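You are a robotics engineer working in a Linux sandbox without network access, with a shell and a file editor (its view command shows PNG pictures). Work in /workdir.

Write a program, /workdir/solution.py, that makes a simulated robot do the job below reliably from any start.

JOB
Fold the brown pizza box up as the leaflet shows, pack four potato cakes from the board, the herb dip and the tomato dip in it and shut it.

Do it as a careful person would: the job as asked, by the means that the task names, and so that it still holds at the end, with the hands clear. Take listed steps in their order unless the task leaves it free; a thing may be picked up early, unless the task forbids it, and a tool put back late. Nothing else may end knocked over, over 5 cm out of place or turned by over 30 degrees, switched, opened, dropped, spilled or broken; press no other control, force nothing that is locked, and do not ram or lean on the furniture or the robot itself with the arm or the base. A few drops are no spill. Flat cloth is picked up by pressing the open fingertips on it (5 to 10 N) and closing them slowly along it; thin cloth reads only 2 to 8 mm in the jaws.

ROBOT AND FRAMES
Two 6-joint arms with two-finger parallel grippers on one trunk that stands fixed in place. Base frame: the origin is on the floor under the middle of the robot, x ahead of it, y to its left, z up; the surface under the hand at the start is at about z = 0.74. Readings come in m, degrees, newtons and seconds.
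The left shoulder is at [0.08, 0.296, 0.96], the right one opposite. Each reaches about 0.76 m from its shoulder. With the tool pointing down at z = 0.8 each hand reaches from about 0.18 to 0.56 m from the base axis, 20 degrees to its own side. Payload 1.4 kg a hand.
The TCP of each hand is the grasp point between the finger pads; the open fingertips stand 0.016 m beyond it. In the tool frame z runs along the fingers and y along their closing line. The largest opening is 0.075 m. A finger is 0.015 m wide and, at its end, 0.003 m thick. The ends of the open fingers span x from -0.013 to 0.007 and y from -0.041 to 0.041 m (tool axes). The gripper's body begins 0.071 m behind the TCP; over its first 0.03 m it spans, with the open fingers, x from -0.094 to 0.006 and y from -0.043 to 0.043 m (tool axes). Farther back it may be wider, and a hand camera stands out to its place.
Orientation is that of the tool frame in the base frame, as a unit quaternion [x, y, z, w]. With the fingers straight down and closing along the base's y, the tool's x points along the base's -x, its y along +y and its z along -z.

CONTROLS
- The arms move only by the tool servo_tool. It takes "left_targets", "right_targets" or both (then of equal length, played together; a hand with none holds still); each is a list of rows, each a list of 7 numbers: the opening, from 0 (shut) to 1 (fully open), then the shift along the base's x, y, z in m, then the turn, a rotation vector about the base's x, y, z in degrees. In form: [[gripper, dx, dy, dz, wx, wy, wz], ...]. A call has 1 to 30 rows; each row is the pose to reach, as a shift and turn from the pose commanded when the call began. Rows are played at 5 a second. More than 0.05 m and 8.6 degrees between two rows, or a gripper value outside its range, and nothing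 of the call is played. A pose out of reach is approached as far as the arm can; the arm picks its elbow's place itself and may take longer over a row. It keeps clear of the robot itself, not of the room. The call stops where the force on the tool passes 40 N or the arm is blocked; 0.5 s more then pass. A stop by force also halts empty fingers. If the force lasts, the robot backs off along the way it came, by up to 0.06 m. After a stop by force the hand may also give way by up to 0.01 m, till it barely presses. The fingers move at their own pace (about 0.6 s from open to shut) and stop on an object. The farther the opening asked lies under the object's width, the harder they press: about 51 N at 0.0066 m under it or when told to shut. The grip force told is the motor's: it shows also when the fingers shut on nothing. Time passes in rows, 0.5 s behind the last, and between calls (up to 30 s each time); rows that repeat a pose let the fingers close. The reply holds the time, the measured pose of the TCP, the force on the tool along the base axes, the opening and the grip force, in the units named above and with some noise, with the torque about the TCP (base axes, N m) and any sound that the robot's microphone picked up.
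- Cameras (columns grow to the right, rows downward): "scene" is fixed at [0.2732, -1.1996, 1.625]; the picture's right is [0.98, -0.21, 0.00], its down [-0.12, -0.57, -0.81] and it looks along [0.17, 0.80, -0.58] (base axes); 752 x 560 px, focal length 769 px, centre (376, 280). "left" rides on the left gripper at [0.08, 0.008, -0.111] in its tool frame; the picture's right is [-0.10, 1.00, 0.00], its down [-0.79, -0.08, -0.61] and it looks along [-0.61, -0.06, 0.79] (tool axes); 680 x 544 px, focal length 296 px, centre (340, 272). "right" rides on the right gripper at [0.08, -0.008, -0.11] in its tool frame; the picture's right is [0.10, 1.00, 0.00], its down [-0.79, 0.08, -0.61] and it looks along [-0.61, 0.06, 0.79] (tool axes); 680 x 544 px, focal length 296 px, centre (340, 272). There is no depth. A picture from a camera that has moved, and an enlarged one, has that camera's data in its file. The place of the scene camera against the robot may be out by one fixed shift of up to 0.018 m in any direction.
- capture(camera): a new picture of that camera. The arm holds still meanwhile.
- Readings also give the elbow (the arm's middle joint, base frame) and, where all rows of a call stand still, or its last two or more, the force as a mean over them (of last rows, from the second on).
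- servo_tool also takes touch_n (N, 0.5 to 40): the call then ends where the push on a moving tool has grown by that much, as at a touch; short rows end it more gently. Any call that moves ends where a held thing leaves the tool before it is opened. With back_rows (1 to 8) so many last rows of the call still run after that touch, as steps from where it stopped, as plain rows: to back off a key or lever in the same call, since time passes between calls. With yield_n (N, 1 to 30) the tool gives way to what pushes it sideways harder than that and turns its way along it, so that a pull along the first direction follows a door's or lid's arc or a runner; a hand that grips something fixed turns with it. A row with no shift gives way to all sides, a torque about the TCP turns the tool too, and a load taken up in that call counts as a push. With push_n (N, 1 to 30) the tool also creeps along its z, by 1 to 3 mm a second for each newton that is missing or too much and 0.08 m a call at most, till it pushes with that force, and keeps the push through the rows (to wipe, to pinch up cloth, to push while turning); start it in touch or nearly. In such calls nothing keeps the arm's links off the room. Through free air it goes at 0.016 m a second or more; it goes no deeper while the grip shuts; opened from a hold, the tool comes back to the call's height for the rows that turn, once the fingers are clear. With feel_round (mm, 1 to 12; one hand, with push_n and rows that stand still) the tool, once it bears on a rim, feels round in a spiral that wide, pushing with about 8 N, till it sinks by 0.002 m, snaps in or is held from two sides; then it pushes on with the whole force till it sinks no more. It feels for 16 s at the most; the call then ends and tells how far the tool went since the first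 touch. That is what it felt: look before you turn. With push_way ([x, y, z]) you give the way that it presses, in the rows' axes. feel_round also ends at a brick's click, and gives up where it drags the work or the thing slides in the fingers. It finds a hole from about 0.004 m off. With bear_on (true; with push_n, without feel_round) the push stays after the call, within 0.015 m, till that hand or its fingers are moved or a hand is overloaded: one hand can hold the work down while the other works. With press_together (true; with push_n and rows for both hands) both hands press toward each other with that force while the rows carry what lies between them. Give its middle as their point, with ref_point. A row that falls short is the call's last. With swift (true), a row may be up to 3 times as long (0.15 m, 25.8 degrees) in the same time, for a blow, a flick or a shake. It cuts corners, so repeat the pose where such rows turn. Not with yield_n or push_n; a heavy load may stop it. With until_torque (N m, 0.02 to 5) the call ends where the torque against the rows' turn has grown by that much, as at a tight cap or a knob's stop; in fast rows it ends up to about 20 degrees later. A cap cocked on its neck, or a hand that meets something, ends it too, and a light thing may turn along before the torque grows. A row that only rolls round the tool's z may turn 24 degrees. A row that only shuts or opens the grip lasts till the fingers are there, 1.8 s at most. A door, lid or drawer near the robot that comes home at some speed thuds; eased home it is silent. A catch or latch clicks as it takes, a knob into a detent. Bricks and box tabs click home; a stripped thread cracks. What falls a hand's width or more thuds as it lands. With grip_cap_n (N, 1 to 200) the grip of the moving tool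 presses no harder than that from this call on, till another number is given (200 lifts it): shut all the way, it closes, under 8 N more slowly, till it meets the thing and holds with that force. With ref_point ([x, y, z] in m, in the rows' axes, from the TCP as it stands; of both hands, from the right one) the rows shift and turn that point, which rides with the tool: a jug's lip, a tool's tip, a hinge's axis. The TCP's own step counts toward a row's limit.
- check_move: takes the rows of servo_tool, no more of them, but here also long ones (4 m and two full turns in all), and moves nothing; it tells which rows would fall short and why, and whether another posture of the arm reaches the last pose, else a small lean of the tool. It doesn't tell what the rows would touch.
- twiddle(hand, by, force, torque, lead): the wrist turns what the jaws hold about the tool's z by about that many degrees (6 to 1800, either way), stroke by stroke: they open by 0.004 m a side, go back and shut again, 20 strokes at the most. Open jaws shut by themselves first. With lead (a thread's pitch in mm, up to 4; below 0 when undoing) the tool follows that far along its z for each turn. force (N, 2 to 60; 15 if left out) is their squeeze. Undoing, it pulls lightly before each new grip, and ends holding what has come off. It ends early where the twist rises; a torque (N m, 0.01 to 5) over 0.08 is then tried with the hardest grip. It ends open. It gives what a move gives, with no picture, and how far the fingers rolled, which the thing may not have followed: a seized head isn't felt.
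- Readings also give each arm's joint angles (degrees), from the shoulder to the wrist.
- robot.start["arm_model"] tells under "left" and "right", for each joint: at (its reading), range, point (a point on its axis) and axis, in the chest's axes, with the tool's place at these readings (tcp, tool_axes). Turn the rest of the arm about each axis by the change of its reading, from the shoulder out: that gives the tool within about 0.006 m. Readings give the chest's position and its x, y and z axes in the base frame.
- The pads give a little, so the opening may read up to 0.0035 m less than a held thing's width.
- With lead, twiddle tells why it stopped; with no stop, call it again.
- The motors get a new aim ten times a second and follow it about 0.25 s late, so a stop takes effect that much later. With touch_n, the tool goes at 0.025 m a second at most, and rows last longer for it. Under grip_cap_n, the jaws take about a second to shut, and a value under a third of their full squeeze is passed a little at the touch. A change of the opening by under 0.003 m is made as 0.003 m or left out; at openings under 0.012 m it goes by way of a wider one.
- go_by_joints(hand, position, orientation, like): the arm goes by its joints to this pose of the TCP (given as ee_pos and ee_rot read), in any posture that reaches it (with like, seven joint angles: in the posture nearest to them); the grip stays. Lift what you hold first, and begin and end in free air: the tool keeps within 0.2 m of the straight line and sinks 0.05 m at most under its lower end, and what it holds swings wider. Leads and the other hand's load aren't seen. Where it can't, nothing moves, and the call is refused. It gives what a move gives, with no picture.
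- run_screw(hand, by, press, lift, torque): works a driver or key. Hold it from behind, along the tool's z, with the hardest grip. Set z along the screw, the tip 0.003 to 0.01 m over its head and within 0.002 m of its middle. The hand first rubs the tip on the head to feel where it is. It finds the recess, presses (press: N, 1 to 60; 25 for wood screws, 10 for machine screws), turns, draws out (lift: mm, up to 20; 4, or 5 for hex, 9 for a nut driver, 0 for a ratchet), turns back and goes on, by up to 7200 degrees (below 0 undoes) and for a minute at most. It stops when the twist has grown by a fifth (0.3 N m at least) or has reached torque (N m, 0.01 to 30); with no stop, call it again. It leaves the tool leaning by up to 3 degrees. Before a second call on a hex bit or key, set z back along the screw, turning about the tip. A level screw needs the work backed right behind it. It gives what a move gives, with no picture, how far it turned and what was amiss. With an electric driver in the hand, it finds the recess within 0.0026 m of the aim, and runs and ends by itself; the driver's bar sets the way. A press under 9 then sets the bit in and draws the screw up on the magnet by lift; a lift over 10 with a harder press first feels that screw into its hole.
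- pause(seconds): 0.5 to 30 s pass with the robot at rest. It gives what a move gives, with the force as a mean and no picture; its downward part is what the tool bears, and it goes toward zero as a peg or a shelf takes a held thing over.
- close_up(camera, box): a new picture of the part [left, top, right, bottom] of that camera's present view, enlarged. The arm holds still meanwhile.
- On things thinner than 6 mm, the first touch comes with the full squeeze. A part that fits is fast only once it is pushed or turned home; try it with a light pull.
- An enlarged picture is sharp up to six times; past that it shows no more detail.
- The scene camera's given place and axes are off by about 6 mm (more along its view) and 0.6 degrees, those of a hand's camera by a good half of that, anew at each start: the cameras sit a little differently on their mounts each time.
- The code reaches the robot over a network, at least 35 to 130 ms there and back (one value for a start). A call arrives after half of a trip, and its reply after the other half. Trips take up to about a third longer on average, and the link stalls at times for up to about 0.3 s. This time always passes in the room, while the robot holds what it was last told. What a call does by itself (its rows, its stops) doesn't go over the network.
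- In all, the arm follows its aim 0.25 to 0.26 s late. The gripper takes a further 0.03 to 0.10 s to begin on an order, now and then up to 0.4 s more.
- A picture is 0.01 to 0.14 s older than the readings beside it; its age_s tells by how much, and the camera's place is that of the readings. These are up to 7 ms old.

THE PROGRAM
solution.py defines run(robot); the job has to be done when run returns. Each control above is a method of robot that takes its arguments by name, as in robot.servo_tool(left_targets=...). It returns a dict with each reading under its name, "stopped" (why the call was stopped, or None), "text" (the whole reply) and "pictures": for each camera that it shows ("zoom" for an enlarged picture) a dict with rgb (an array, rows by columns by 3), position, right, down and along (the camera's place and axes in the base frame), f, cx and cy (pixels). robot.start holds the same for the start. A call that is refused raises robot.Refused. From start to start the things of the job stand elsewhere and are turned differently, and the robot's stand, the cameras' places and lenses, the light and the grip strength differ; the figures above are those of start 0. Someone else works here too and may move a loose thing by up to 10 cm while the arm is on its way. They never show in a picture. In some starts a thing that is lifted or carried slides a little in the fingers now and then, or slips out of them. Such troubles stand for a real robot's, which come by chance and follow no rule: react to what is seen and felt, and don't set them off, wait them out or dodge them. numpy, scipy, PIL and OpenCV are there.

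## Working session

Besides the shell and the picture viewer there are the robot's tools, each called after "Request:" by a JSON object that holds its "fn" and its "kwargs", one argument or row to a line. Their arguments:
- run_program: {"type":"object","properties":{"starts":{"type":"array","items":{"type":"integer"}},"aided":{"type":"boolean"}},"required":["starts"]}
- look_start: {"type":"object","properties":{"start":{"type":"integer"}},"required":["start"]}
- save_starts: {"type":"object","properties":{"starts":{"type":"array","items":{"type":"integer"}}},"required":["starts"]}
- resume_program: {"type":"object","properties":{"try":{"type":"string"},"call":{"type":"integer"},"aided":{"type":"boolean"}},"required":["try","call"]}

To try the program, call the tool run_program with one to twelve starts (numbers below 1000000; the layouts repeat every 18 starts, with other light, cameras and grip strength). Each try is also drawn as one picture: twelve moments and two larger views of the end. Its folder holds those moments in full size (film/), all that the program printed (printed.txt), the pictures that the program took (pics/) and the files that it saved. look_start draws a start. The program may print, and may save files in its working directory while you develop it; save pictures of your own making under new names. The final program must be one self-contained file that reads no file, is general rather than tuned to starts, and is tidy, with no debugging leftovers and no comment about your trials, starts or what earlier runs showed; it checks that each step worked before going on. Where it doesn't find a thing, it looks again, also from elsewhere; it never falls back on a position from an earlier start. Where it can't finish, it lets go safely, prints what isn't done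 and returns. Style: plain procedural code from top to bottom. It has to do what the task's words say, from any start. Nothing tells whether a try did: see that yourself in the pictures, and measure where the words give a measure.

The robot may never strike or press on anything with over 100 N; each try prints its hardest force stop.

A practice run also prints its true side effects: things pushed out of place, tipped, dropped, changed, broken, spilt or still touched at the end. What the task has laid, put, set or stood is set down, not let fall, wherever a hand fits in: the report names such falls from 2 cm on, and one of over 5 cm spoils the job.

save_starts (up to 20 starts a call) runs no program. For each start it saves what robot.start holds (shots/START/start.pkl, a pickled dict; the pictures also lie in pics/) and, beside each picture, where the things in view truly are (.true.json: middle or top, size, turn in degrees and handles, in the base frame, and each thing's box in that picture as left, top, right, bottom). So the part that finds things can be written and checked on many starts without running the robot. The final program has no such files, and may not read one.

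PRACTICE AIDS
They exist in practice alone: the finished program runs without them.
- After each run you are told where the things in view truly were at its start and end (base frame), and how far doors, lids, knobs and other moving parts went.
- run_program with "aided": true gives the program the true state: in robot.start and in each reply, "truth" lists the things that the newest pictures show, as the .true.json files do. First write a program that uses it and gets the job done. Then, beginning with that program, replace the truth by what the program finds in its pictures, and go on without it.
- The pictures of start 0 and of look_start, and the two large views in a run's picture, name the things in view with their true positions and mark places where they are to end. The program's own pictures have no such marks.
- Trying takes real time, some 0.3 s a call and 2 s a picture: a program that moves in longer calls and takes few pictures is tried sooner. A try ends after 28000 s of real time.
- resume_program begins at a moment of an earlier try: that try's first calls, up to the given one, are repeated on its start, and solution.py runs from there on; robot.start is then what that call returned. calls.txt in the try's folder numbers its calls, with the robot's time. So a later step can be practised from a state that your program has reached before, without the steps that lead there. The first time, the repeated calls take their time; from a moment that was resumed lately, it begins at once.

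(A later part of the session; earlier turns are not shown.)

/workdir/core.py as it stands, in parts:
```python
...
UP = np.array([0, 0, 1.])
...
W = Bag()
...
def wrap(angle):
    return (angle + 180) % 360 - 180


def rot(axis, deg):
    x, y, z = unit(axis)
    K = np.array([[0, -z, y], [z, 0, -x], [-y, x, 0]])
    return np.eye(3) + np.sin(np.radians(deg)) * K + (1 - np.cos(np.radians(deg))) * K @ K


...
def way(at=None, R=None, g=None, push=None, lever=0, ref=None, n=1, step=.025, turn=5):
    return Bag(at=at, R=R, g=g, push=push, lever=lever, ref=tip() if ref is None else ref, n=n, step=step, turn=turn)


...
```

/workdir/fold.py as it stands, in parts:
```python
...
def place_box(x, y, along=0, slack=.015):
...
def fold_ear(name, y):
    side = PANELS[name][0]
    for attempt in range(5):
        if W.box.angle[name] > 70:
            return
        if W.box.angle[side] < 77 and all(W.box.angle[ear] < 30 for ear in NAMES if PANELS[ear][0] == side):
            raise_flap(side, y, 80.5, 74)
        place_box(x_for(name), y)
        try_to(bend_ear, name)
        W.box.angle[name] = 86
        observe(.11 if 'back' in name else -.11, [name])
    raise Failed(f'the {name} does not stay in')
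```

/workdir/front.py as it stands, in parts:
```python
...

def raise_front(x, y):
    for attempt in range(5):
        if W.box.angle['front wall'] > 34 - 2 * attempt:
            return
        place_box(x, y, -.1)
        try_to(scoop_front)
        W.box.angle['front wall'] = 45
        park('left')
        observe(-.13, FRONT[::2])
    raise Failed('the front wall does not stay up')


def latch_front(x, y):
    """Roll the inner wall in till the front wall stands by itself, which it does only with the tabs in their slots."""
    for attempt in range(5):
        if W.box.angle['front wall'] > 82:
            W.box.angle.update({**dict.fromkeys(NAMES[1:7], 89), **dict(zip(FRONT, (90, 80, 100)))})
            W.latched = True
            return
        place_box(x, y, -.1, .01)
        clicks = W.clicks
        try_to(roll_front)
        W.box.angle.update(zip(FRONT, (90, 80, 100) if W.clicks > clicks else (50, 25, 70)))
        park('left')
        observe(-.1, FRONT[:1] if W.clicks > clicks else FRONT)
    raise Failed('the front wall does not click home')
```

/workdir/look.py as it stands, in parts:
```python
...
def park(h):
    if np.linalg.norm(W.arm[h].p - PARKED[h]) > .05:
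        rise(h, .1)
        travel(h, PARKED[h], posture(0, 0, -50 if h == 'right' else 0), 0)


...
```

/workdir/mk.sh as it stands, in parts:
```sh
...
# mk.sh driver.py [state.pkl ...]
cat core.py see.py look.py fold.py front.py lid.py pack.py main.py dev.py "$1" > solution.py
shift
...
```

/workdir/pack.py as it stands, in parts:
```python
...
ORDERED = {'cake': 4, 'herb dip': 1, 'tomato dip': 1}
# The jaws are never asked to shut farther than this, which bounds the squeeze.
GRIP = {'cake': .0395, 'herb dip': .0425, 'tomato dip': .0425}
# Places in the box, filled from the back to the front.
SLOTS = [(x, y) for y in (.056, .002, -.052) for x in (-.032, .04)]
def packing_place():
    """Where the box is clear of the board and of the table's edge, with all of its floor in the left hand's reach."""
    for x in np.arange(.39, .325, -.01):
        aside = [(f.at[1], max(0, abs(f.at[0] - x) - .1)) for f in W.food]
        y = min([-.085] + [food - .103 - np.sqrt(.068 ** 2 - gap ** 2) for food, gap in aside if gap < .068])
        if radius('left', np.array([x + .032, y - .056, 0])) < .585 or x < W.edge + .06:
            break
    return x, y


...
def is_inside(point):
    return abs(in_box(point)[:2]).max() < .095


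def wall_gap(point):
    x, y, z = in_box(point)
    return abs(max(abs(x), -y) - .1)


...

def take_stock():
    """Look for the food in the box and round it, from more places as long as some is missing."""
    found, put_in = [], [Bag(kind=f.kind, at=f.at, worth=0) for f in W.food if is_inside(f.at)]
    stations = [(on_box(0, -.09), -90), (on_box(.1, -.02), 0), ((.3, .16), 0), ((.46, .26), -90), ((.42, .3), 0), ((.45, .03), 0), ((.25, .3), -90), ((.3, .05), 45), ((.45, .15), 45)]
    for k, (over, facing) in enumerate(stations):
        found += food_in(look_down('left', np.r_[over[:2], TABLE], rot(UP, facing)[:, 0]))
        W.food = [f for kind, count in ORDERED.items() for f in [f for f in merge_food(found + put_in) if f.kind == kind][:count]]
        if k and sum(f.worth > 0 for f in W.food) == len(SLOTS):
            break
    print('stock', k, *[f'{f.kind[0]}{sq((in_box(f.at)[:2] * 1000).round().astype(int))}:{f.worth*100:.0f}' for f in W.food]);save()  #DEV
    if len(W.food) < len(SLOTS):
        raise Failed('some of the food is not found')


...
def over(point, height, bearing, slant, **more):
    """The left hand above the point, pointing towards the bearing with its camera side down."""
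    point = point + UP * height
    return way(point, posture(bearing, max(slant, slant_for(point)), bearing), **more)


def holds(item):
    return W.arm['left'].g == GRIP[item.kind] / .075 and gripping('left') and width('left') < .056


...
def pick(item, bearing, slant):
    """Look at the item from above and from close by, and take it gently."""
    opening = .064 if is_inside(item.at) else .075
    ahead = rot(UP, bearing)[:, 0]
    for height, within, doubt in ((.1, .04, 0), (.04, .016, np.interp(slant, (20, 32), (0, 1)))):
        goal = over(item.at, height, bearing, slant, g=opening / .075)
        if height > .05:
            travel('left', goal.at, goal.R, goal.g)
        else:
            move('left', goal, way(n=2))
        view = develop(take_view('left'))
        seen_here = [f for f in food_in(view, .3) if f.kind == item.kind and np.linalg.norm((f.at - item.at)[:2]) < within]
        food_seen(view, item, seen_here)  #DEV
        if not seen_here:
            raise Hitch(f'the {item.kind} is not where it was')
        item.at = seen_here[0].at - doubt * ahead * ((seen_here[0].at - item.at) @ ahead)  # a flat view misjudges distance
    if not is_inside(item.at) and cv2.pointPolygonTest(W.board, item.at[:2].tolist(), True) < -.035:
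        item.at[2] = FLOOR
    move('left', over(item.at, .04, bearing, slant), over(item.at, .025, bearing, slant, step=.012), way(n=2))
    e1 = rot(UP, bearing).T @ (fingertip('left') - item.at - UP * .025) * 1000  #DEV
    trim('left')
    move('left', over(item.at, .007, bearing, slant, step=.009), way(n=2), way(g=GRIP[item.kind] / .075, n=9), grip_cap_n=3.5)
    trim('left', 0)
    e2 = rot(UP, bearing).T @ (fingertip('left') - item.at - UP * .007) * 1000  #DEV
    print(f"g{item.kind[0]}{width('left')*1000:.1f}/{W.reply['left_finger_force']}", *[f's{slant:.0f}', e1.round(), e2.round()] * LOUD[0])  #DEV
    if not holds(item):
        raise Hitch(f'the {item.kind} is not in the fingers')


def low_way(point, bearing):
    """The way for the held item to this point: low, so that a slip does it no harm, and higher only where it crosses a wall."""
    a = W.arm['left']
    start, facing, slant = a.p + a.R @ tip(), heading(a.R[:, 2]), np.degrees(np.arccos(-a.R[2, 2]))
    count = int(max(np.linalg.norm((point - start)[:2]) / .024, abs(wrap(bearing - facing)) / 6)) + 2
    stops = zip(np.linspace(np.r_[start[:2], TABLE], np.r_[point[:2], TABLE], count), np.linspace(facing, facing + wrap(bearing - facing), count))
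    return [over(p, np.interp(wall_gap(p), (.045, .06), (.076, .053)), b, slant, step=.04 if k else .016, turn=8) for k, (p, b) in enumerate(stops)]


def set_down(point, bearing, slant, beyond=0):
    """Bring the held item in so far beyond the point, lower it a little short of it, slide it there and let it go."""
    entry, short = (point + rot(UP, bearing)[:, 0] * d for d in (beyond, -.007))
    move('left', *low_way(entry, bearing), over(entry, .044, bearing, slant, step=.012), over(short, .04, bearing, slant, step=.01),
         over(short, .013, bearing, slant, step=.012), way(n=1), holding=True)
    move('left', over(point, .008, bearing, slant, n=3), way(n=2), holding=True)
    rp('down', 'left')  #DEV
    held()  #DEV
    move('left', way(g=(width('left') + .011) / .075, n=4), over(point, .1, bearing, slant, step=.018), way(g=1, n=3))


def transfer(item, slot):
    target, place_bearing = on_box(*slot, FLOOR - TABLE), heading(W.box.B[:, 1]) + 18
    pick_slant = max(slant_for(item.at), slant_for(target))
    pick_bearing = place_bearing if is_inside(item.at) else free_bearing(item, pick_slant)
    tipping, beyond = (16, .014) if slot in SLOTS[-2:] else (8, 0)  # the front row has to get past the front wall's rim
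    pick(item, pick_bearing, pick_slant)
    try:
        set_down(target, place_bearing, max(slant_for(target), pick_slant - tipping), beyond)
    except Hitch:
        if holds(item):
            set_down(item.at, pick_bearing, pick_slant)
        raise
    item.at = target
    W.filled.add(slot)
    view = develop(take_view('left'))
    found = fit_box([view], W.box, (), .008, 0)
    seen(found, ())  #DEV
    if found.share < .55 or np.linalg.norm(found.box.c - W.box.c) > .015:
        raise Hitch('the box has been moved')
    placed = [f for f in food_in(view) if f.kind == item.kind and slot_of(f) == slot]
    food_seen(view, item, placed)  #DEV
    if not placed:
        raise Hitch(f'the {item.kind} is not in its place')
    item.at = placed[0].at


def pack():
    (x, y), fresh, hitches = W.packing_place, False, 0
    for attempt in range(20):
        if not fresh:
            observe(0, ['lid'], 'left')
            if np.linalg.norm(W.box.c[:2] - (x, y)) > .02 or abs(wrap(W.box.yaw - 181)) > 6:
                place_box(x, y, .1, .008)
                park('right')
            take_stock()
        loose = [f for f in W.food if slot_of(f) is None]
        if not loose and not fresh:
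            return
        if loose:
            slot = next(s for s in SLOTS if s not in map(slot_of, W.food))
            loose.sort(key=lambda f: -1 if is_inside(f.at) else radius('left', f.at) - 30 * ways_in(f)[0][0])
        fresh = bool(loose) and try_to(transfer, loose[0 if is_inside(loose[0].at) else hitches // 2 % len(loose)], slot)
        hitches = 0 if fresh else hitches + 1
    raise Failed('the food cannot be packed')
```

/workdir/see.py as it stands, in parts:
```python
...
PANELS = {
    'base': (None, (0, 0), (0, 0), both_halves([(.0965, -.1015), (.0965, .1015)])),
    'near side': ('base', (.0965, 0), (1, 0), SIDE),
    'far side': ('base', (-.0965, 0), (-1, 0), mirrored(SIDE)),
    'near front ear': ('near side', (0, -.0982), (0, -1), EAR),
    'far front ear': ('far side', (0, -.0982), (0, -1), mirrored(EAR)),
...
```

```bash
cd /workdir && cat see.py; cat lg2.sh
```

```text
# ---------------------------------------------------------------- the box as a set of hinged panels

def both_halves(half):
    return half + [(-x, y) for x, y in half[::-1]]


def mirrored(outline, sx=-1, sy=1):
    return [(sx * x, sy * y) for x, y in outline[::sx * sy]]


HALF = .0015
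SIDE = [(.0965, -.0985), (.1476, -.0985), (.1476, .0995), (.0965, .0995)]
EAR = [(.100, -.1585), (.136, -.1585), (.146, -.139), (.146, -.098), (.100, -.098)]
WING = [(.092, .161), (.1003, .1627), (.108, .168), (.120, .182), (.135, .208), (.135, .324), (.092, .341)]
# Name: (panel it hangs on, a point of its crease, the way it points when flat, outline). The box's +x is its near side, +y its lid.
PANELS = {
    'base': (None, (0, 0), (0, 0), both_halves([(.0965, -.1015), (.0965, .1015)])),
    'near side': ('base', (.0965, 0), (1, 0), SIDE),
    'far side': ('base', (-.0965, 0), (-1, 0), mirrored(SIDE)),
    'near front ear': ('near side', (0, -.0982), (0, -1), EAR),
    'far front ear': ('far side', (0, -.0982), (0, -1), mirrored(EAR)),
    'near back ear': ('near side', (0, .0982), (0, 1), mirrored(EAR, 1, -1)),
    'far back ear': ('far side', (0, .0982), (0, 1), mirrored(EAR, -1, -1)),
    'front wall': ('base', (0, -.1015), (0, -1), both_halves([(.098, -.1525), (.098, -.1015)])),
    'wall top': ('front wall', (0, -.1525), (0, -1), both_halves([(.0945, -.1594), (.0945, -.1525)])),
    'inner wall': ('wall top', (0, -.1594), (0, -1), both_halves([(.0915, -.2096), (.0945, -.1594)])),
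    'back wall': ('base', (0, .1015), (0, 1), both_halves([(.0965, .1015), (.0965, .155)])),
    'lid': ('back wall', (0, .155), (0, 1), both_halves([(.092, .155), (.092, .347)])),
    'near wing': ('lid', (.092, 0), (1, 0), WING),
    'far wing': ('lid', (-.092, 0), (-1, 0), mirrored(WING)),
    'flap': ('lid', (0, .347), (0, 1), both_halves([(.087, .347), (.075, .390)])),
}
NAMES = list(PANELS)
CORNERS = [np.array([(x, y, z) for x, y in PANELS[n][3] for z in (-HALF, HALF)]) for n in NAMES]


def outline_samples():
    """Points along all panels' edges: panel number, place and outward direction."""
    rows = []
    for i, name in enumerate(NAMES):
        outline = np.array(PANELS[name][3])
        for a, b in zip(outline, np.roll(outline, -1, 0)):
            length = np.linalg.norm(b - a)
            t, count = (b - a) / length, int((length - .004) / .005) + 1
            for s in (np.arange(count) - (count - 1) / 2) * .005 + length / 2:
                x, y = a + t * s
                on_tab = y < -.209 and .032 < abs(x) < .074
                if length > .008 and not on_tab:
                    rows.append([i, x, y, 0, t[1], -t[0], 0])
    rows = np.array(rows)
    return rows[:, 0].astype(int), rows[:, 1:4], rows[:, 4:7]


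SAMPLE_PANEL, SAMPLE_AT, SAMPLE_OUT = outline_samples()


def new_box(x, y, yaw, angles=None):
    return Bag(c=np.array([x, y, TABLE]), yaw=yaw, B=rot(UP, yaw), angle=dict(angles or dict.fromkeys(NAMES[1:], 0)))


def panel_frames(box):
    frames = {'base': (box.B, box.c + UP * HALF)}
    for name in NAMES[1:]:
        parent, pivot, out, _ = PANELS[name]
        Q, pivot, (R, t) = rot([out[1], -out[0], 0], box.angle[name]), np.r_[pivot, 0], frames[parent]
        frames[name] = R @ Q, t + R @ (pivot - Q @ pivot)
    return np.array([R for R, t in frames.values()]), np.array([t for R, t in frames.values()])


def panel_corners(box):
    return [corners @ R.T + t for corners, R, t in zip(CORNERS, *panel_frames(box))]


# ---------------------------------------------------------------- pictures

GRID = .004
MAP_X, MAP_Y = np.arange(.08, .8, GRID), np.arange(-.85, .5, GRID)
FINGER = np.array([(x, y, z) for x, back, z in ((.012, .008, .022), (-.012, .008, .022), (.012, .028, -.06), (-.05, .028, -.06)) for y in (-.004, back)])
PALM = np.array([(x, y * side, z) for x, y, z in ((.008, .046, -.068), (-.05, .046, -.068), (.008, .04, -.14)) for side in (-1, 1)])


def camera_pose(view, model, mount):
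    a = W.arm[view.camera]
    p, R = forward(model, view.q)[:2]
    return p + R @ (a.camera_p + mount[:3]), R @ Rot.from_rotvec(mount[3:]).as_matrix() @ a.camera_R


def project(view, points):
    d = (points - view.p) @ view.R
    return view.centre + view.f * d[..., :2] / np.maximum(d[..., 2:], .02)


def on_plane(view, pixel, z):
    ray = view.R @ np.r_[(pixel - view.centre) / view.f, 1]
    return view.p + ray * (z - view.p[2]) / ray[2]


def fill(shape, polygons):
    mask = np.zeros(shape, np.uint8)
    for points in polygons:
        cv2.fillConvexPoly(mask, cv2.convexHull(np.round((points - .5) * 16).astype(np.int32)), 1, shift=4)
    return mask


def sample(image, pixels):
    return map_coordinates(image, [pixels[..., 1] - .5, pixels[..., 0] - .5], order=1)


def picture_pose(picture):
    return np.array(picture['position']), Rot.from_matrix(np.column_stack([picture['right'], picture['down'], picture['along']])).as_matrix()


def take_view(camera):
    """A new picture, with its camera's pose as well as that is known and a mask of what the gripper leaves free."""
    picture = W.robot.capture(camera=camera)['pictures'][camera]
    view = Bag(camera=camera, rgb=picture['rgb'], f=picture['f'], centre=np.array([picture['cx'], picture['cy']]))
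    view.p, view.R = picture_pose(picture)
    view.free = np.ones(view.rgb.shape[:2], np.float32)
    if camera in HANDS:
        a = W.arm[camera]
        R = view.R @ a.camera_R.T
        p = view.p - R @ a.camera_p
        view.q = inverse(a.told, p, R, read_joints(camera), slack=10)[0] - .08 * a.slip
        gripper = [PALM] + [(FINGER + [0, width(camera) / 2, 0]) * [1, side, 1] for side in (-1, 1)]
        view.free -= fill(view.free.shape, [project(view, points @ R.T + p) for points in gripper])
        view.p, view.R = camera_pose(view, a.true, a.mount)
    return view


def from_above(view, image, z=TABLE, xs=MAP_X, ys=MAP_Y):
    points = np.stack(np.meshgrid(xs, ys, [z], indexing='ij'), -1)[:, :, 0]
    return sample(image, project(view, points)) * ((points - view.p) @ view.R[:, 2] > .05)


def table_colour(views):
    """Gains that make the table grey: it is the coolest large patch of the work area."""
    colours = np.vstack([np.stack([from_above(v, v.rgb[..., k] * v.free)[MAP_X > .36] for k in range(3)], -1).reshape(-1, 3) for v in views])
    colours = colours[(colours.min(1) > 70) & (colours.max(1) < 250)]
    warmth = (colours[:, 0] - colours[:, 2]) / colours.sum(1)
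    grey = np.median(colours[abs(warmth - np.percentile(warmth, 15)) < .01], 0)
    return (grey.mean() / grey).astype(np.float32)


def develop(view):
    """Add the view's warmth, and its evidence for card: 1 card, -1 something else, 0 unknown."""
    rgb = view.rgb.astype(np.float32)
    rgb[..., 0] = np.maximum(rgb[..., 0], (rgb[..., 0] > 247) * (1.8 * rgb[..., 1] - .8 * rgb[..., 2]))  # red burns out first on bright card
    rgb = cv2.GaussianBlur(rgb, (0, 0), .8) * W.gain[view.camera]
    view.light = rgb.mean(-1)
    view.warmth = (rgb[..., 0] - rgb[..., 2]) / (3 * view.light + 20)
    view.green = (rgb[..., 1] - (rgb[..., 0] + rgb[..., 2]) / 2) / (3 * view.light + 20)
    view.card = np.clip((view.warmth - .1) / .025, -1, 1) * np.clip((view.light - 15) / 30, 0, 1) * view.free
    view.card[view.warmth > .3] = 0
    return view


# ---------------------------------------------------------------- fitting the box to pictures

def search(views, box, distance, turns):
    """The pose near the given one at which the box's shadow, cast from the cameras, covers the most card."""
    best, half, reach = (-np.inf, box), 125, int(distance / GRID)
    centre = (box.c[:2] - [MAP_X[0], MAP_Y[0]]) / GRID
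    maps = [cv2.warpAffine(from_above(v, v.card), np.array([[1, 0, half + reach - centre[1]], [0, 1, half + reach - centre[0]]]),
                           (2 * (half + reach) + 1,) * 2) for v in views]
    for turn in turns:
        corners, score = panel_corners(new_box(*box.c[:2], box.yaw + turn, box.angle)), 0
        for view, evidence in zip(views, maps):
            cast = [view.p + (P - view.p) * (view.p[2] - TABLE) / np.maximum(view.p[2] - P[:, 2:], .03) for P in corners]
            shadow = fill((2 * half + 1,) * 2, [(P - box.c)[:, 1::-1] / GRID + half + .5 for P in cast])
            score = score + cv2.matchTemplate(evidence, shadow.astype(np.float32), cv2.TM_CCORR)
        shifts = (np.moveaxis(np.indices(score.shape), 0, -1) - reach) * GRID
        score = score - 1000 * np.linalg.norm(shifts, axis=-1) - abs(turn)
        k = np.unravel_index(score.argmax(), score.shape)
        if score[k] > best[0]:
            best = score[k], new_box(*(box.c[:2] + shifts[k]), box.yaw + turn, box.angle)
    return best[1]


def silhouette(view, box):
    return fill(view.free.shape, [project(view, P) for P in panel_corners(box)])


def find_edges(view, box, reach):
    """Pair points of the model's silhouette with the nearest edge of the card in the picture."""
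    R, t = (v[SAMPLE_PANEL] for v in panel_frames(box))
    P, out, face = (R @ SAMPLE_AT[..., None])[..., 0] + t, (R @ SAMPLE_OUT[..., None])[..., 0], R[:, :, 2]
    middle = project(view, P)
    along = project(view, P + 1e-4 * np.cross(face, out)) - middle
    normal = along[:, ::-1] * [1, -1] / (np.linalg.norm(along, axis=1, keepdims=True) + 1e-12)
    normal *= np.sign(((project(view, P + 1e-4 * out) - middle) * normal).sum(1))[:, None]
    side = np.sign(((project(view, P + 1e-4 * face) - middle) * normal).sum(1)) * HALF
    pixel, depth = project(view, P + face * side[:, None]), (P - view.p) @ view.R[:, 2]
    mask, usable = silhouette(view, box), depth > .05
    for gap in (2 + .002 * view.f / np.maximum(depth, .05), 3 + .005 * view.f / np.maximum(depth, .05)):
        beyond = pixel + normal * gap[:, None]
        usable &= (sample(mask, beyond) == 0) & (sample(view.free, beyond) == 1)
    i = np.flatnonzero(usable & (sample(view.free, pixel - 4 * normal) == 1))
    steps = np.arange(-reach - 4, reach + 4.1, .5)
    line = pixel[i, None] + normal[i, None] * steps[:, None]
    warmth, free = sample(view.warmth, line), sample(view.free, line)
    inside, outside, slope = warmth[:, :-16], warmth[:, 16:], warmth[:, 6:-10] - warmth[:, 10:-6]
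    fits = (inside > .1) & (outside < .11) & (inside - outside > .04) & (free[:, 16:] == 1)
    score = np.where(fits, slope, 0) / (1 + (steps[8:-8] / reach) ** 2)
    k, r = score[:, 1:-1].argmax(1) + 1, np.arange(len(i))
    a, b, c = slope[r, k - 1], slope[r, k], slope[r, k + 1]
    found = steps[8:-8][k] + .25 * np.clip((a - c) / np.minimum(a - 2 * b + c, -1e-6), -2, 2)
    good = score[r, k] > .015
    j = i[good]
    return Bag(panel=SAMPLE_PANEL[j], at=SAMPLE_AT[j] + np.outer(side[j], UP), normal=normal[j], pixel=pixel[j] + normal[j] * found[good, None], tried=SAMPLE_PANEL[i])


def fit(views, box, camera_spread, box_spread, reaches):
    """Adjust the box's pose and crease angles and the cameras, each within its spread, till the silhouettes lie on the card's edges."""
    def varied(x):
        moved = [Bag(**{**vars(v), 'p': v.p + y[:3], 'R': Rot.from_rotvec(y[3:]).as_matrix() @ v.R}) for v, y in zip(views, x[17:].reshape(-1, 6))]
        return moved, new_box(*(box.c[:2] + x[:2]), box.yaw + x[2], {n: box.angle[n] + d for n, d in zip(NAMES[1:], x[3:])})

    def misses(x):
        moved, trial = varied(x)
        R, t = panel_frames(trial)
        return np.concatenate([((project(v, (R[e.panel] @ e.at[..., None])[..., 0] + t[e.panel]) - e.pixel) * e.normal).sum(1) for v, e in zip(moved, edges)])

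    spread = np.r_[box_spread, np.tile(np.repeat(camera_spread, 3), len(views))]
    basis = np.diag(spread)[:, spread > 0]
    u = np.zeros(basis.shape[1])
    for reach in reaches:
        moved, trial = varied(basis @ u)
        edges = [find_edges(v, trial, reach) for v in moved]
        e = misses(basis @ u)
        J = np.column_stack([(misses(basis @ u + 1e-4 * b) - e) / 1e-4 for b in basis.T])
        step = np.zeros(len(u))
        for width_px in np.geomspace(reach, reach / 4, 6):
            weight = 1 / (1 + ((e + J @ step) / width_px) ** 2) ** 2 / 2
            information = J.T @ (J * weight[:, None]) + np.eye(len(u))
            step = -np.linalg.solve(information, J.T @ (weight * e) + u)
        u += step
    moved, trial = varied(basis @ u)
    return Bag(views=moved, box=trial, covariance=basis @ np.linalg.inv(information) @ basis.T, edges=edges,
               tried=np.concatenate([e.tried for e in edges]), hits=np.concatenate([e.panel for e in edges])[abs(misses(basis @ u)) < 1.5])


def reshaped(box, angles):
    return new_box(*box.c[:2], box.yaw, {**box.angle, **angles})


def scan_angle(views, box, name):
    """The box with the angle of this crease at which its silhouettes cover the most card; the lid takes the back wall along."""
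    shapes = [{'back wall': min(a, 86), 'lid': max(0, a - 86)} for a in range(0, 184, 4)] if name == 'lid' else [{name: a} for a in range(-4, 125, 4)]
    return max((reshaped(box, shape) for shape in shapes),
               key=lambda trial: sum(v.card[silhouette(v, trial) > 0].sum() for v in views) - 2 * abs(trial.angle[name] - box.angle[name]))


def fit_box(views, box, worked, distance, turn):
    """The box near the given state, of which the worked creases' angles are only guessed. If it fits badly, the raised ones are doubted too."""
    def refined(start, loose):
        found = fit(views, start, [.0012, .004], np.r_[.01, .01, 3, [15 if name in loose else 2 for name in NAMES[1:]]], (14, 7, 4, 2.5))
        found.loose, found.share = loose, len(found.hits) / max(1, len(found.tried))
        found.merit = 2 * len(found.hits) - len(found.tried) - sum(abs(found.box.angle[name] - box.angle[name]) for name in loose) / 20
        return found

    placed = search(views, scan_angle(views, box, 'lid') if 'lid' in worked else box, distance, np.arange(-turn, turn + 1, 3))
    best = refined(placed, [*worked, *['back wall'] * ('lid' in worked)])
    for name in [*worked, *(n for n in NAMES[1:] if n not in worked and box.angle[n] > 8)]:
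        if name in worked or .3 < best.share < .77:
            scanned = scan_angle(views, best.box if best.share > .77 else reshaped(placed, {n: best.box.angle[n] for n in best.loose}), name)
            other = max((refined(reshaped(scanned, {name: scanned.angle[name] + d}), [*{*best.loose, name}]) for d in (0, -12, 12)), key=lambda f: f.merit)
            best = other if other.merit > best.merit + 30 * (name not in worked) else best
    best.sure = len(best.hits) > 60 and best.share > .7 and all(sum(best.hits == i) + 4 >= .35 * sum(best.tried == i) for i in map(NAMES.index, worked))
    best.angles = {name: best.box.angle[name] for name in best.loose if best.sure}
    return best


# ---------------------------------------------------------------- the table's edge and the food

FINE_X, FINE_Y = np.arange(.15, .8, .002), np.arange(-.45, .5, .002)


def table_edge(views):
    grey = sum(from_above(v, (abs(v.warmth) < .03) * (v.light > 60) * v.free) for v in views)
    other = sum(from_above(v, (v.warmth > .04) * (v.card < 0) * v.free) for v in views)
    share = ((grey - other) / (grey + other + 1))[:, (MAP_Y > -.7) & (MAP_Y < .3)].mean(1)
    return MAP_X[np.argmax(np.cumsum(-share)[MAP_X < .45])] + GRID


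def find_food(view, floor, least_steep=.6):
    """The cakes and dips in the view, taken to stand at this height; a dip is a coloured ring round a white label."""
    r = np.hypot(*np.mgrid[-17:18, -17:18]) * .002
    band = lambda inner, outer: ((r >= inner) & (r < outer)) / ((r >= inner) & (r < outer)).sum()
    disc, ring, found = band(0, .026) - .5 * band(.028, .033), band(.018, .023) - band(0, .014), []
    for kind, colour, height, shape in (('cake', (view.warmth > .28 - view.light / 2300) & (view.green > -.07), .014, disc), ('tomato dip', view.green < -.07, .026, ring),
                                        ('herb dip', (view.green > .05) & (view.warmth > -.03), .026, ring)):
        score = cv2.filter2D(from_above(view, colour * view.free, floor + height, FINE_X, FINE_Y), -1, shape)
        while score.max() > .55:
            i, j = np.unravel_index(score.argmax(), score.shape)
            near = np.hypot(FINE_X[:, None] - FINE_X[i], FINE_Y - FINE_Y[j]) < .035
            weight = np.maximum(score - .9 * score[i, j], 0) * near
            at = np.array([weight.sum(1) @ FINE_X / weight.sum(), weight.sum(0) @ FINE_Y / weight.sum(), floor])
            steep = unit(view.p - at)[2]
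            if steep > least_steep:
                found.append(Bag(kind=kind, at=at, worth=score[i, j] * steep))
            score[near] = 0
    return found


def merge_food(found):
    kept = []
    for item in sorted(found, key=lambda f: -f.worth):
        if all(np.linalg.norm(item.at[:2] - k.at[:2]) > .035 for k in kept):
            kept.append(item)
    return kept


# ---------------------------------------------------------------- calibrating the arms on the flat blank

def camera_from_blank(view, box):
    """Where the camera truly stood against the flat blank, with the covariance of that."""
    seen = search([view], box, .06, np.arange(-12, 13, 3))
    Q = box.B @ seen.B.T
    view = Bag(**{**vars(view), 'p': box.c + Q @ (view.p - seen.c), 'R': Q @ view.R})
    return fit([view], box, [.03, .1], np.zeros(17), (24, 16, 8, 4, 2.5))


def calibrate(views, box):
    """Find each arm's errors and its camera's mount, and the blank's pose, from views of the flat blank."""
    def misses(u):
        x = u * spread
        Q, centre, out = rot(UP, x[-1]), box.c + np.r_[x[-3:-1], 0], []
        arms = {h: (corrected(W.arm[h].told, y[:11]), y[11:]) for h, y in zip(HANDS, x[:-3].reshape(2, -1))}
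        for f in fits:
            p, R = camera_pose(f.view, *arms[f.view.camera])
            out.append(f.whiten @ np.r_[Q.T @ (p - centre) + box.c - f.view.p, rotvec(Q.T @ R @ f.view.R.T)])
        return np.r_[np.ravel(out), u - usual / spread]

    fits = [f for f in (camera_from_blank(v, box) for v in views) if len(f.hits) > max(60, .6 * len(f.tried))]
    for f in fits:
        f.view = f.views[0]
        f.whiten = np.linalg.inv(np.linalg.cholesky(f.covariance[17:, 17:] / 2 + np.diag([.0007] * 3 + [.003] * 3) ** 2))
    spread = np.r_[np.tile([1.5] * 6 + [.009, .005, .003, .006, .008] + [.003] * 3 + [.006] * 3, 2), .05, .05, 10]
    usual = np.r_[np.tile([0, .8] + [0] * 6 + [.002, 0, -.012] + [0] * 6, 2), 0, 0, 0]
    u = usual / spread
    for limit in (12, 6, np.inf):
        if min(sum(f.view.camera == h for f in fits) for h in HANDS) < 5:
            return None
        u = least_squares(misses, u, loss='soft_l1', f_scale=1.5, max_nfev=12).x
        off = np.linalg.norm(misses(u)[:-len(u)].reshape(-1, 6), axis=1)
        fits = [f for f, e in zip(fits, off) if e < limit]
    x = u * spread
    for h, y in zip(HANDS, x[:-3].reshape(2, -1)):
        a = W.arm[h]
        a.true, a.mount = corrected(a.told, y[:11]), y[11:]
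        a.p, a.R = forward(a.true, a.q)[:2]
        print('cal', h[0], y[:6].round(1), (y[6:9] * 1000).round(), np.degrees(y[9:11]).round(1), (y[11:14] * 1000).round(1), len(fits), off.mean().round(1))  #DEV
    for view in views:
        view.p, view.R = camera_pose(view, W.arm[view.camera].true, W.arm[view.camera].mount)
    return new_box(*(box.c[:2] + x[-3:-1]), box.yaw + x[-1])
#!/bin/bash
# lg2.sh run_start : very compact: angle progress + events
python3 - "$@" <<'P'
import sys,re,glob
for d in sorted(glob.glob(f'runs/{sys.argv[1]}*/log.txt')):
    print('==',d.split('/')[1]);out=[]
    for l in open(d):
        l=l.strip()
        m=re.match(r'(\d+) see(\d+) @(\S+) d(\S+) (\d+)/(\d+)(.*)\|(.*)',l)
        if m:
            e=[abs(float(x)) for x in m[4].split(',')];tr=dict(x.split('=') for x in m[8].split() if '=' in x)
            s=''
            for x in m[7].split():
                k,v=x.split('=');t=tr.get({'ns':'rs','fs':'ls','nw':'rlw','f':'lf'}.get(k,'llw' if k=='fw' and 'rlw' in tr and 'fw' not in tr else k))
                s+=x+(f'({t})' if t and abs(int(t)-int(v))>5 else '')+' '
            if max(e[:2])>4 or e[2]>1.5 or int(m[5])<.72*int(m[6]): s+=f'[{m[2]}:{m[4]} {m[5]}/{m[6]}]'
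            out.append(s.strip() or '.')
        elif l.startswith('MARK'): out.append('|'+l.split()[-2]+'\n')
        elif 'EXTRA' in l: out.append('' if 'stopped in row' in l else '{'+l[l.index('[')+2:][:40]+'}')
        elif l.startswith(('cal','FAILED','Not done','The box')): pass
        else: out.append('<'+re.sub(r'stopped in | \(hand on.*|; the comm.*|the force on the tool passed its limit at|the arm was |would fall short.*\(| hand','',l)[:95]+'>')
    print(' '.join(out))
P
```

```bash
cd /workdir && mkdir -p old/c15a && cp core.py see.py look.py fold.py front.py lid.py pack.py main.py dev.py old/c15a/ && python - <<'E'
s=open('pack.py').read()
def rep(a,b):
    global s
    assert s.count(a)==1,a
    s=s.replace(a,b)
rep("""# The jaws are never asked to shut farther than this, which bounds the squeeze.
GRIP = {'cake': .0395, 'herb dip': .0425, 'tomato dip': .0425}
""","""# How far the jaws are asked to shut on a thing, how hard they may press it, and how high they carry it over a wall.
CAKE, DIP = Bag(jaws=.0395, squeeze=3.5, hop=.078), Bag(jaws=.0415, squeeze=7, hop=.086)
HANDLING = {'cake': CAKE, 'herb dip': DIP, 'tomato dip': DIP}
""")
rep("aside = [(f.at[1], max(0, abs(f.at[0] - x) - .1)) for f in W.food]","aside = [(f.at[1], max(0, abs(f.at[0] - x) - .1)) for f in W.food if not is_inside(f.at)]")
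rep("W.arm['left'].g == GRIP[item.kind] / .075","W.arm['left'].g == HANDLING[item.kind].jaws / .075")
rep("way(g=GRIP[item.kind] / .075, n=9), grip_cap_n=3.5)","way(g=handling.jaws / .075, n=9), grip_cap_n=handling.squeeze)")
rep("""    opening = .064 if is_inside(item.at) else .075
    ahead = rot(UP, bearing)[:, 0]
""","""    opening, ahead, handling = .064 if is_inside(item.at) else .075, rot(UP, bearing)[:, 0], HANDLING[item.kind]
""")
rep("def low_way(point, bearing):","def low_way(item, point, bearing):")
rep("    return [over(p, np.interp(wall_gap(p), (.045, .06), (.076, .053)), b, slant,","    heights = HANDLING[item.kind].hop, .053\n    return [over(p, np.interp(wall_gap(p), (.045, .06), heights), b, slant,")
rep("def set_down(point, bearing, slant, beyond=0):","def set_down(item, point, bearing, slant, beyond=0):")
rep("*low_way(entry, bearing)","*low_way(item, entry, bearing)")
rep("set_down(target, place_bearing","set_down(item, target, place_bearing")
rep("set_down(item.at, pick_bearing","set_down(item, item.at, pick_bearing")
rep("""    (x, y), fresh, hitches = W.packing_place, False, 0
""","""    fresh, hitches = False, 0
""")
rep("""            if np.linalg.norm(W.box.c[:2] - (x, y)) > .02 or abs(wrap(W.box.yaw - 181)) > 6:
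                place_box(x, y, .1, .008)
                park('right')
            take_stock()
""","""            take_stock()
            if np.linalg.norm(W.box.c[:2] - W.packing_place) > .02 or abs(wrap(W.box.yaw - 181)) > 6:
                place_box(*np.minimum(W.packing_place, packing_place()), .1, .008)
                park('right')
                take_stock()
""")
open('pack.py','w').write(s)
for f,a,b in (('fold.py',"""    side = PANELS[name][0]
    for attempt in range(5):""","""    side = PANELS[name][0]
    for attempt in range(6):"""),('front.py',"""slots.\"\"\"
    for attempt in range(5):""","""slots.\"\"\"
    for attempt in range(7):"""),('front.py',"""def raise_front(x, y):
    for attempt in range(5):""","""def raise_front(x, y):
    for attempt in range(6):""")):
    s=open(f).read();rep(a,b);open(f,'w').write(s)
E
grep -n "GRIP" *.py | grep -v "^e\|^t\|^solution" ; ./mk.sh e0.py
```

```text
(no output)
```

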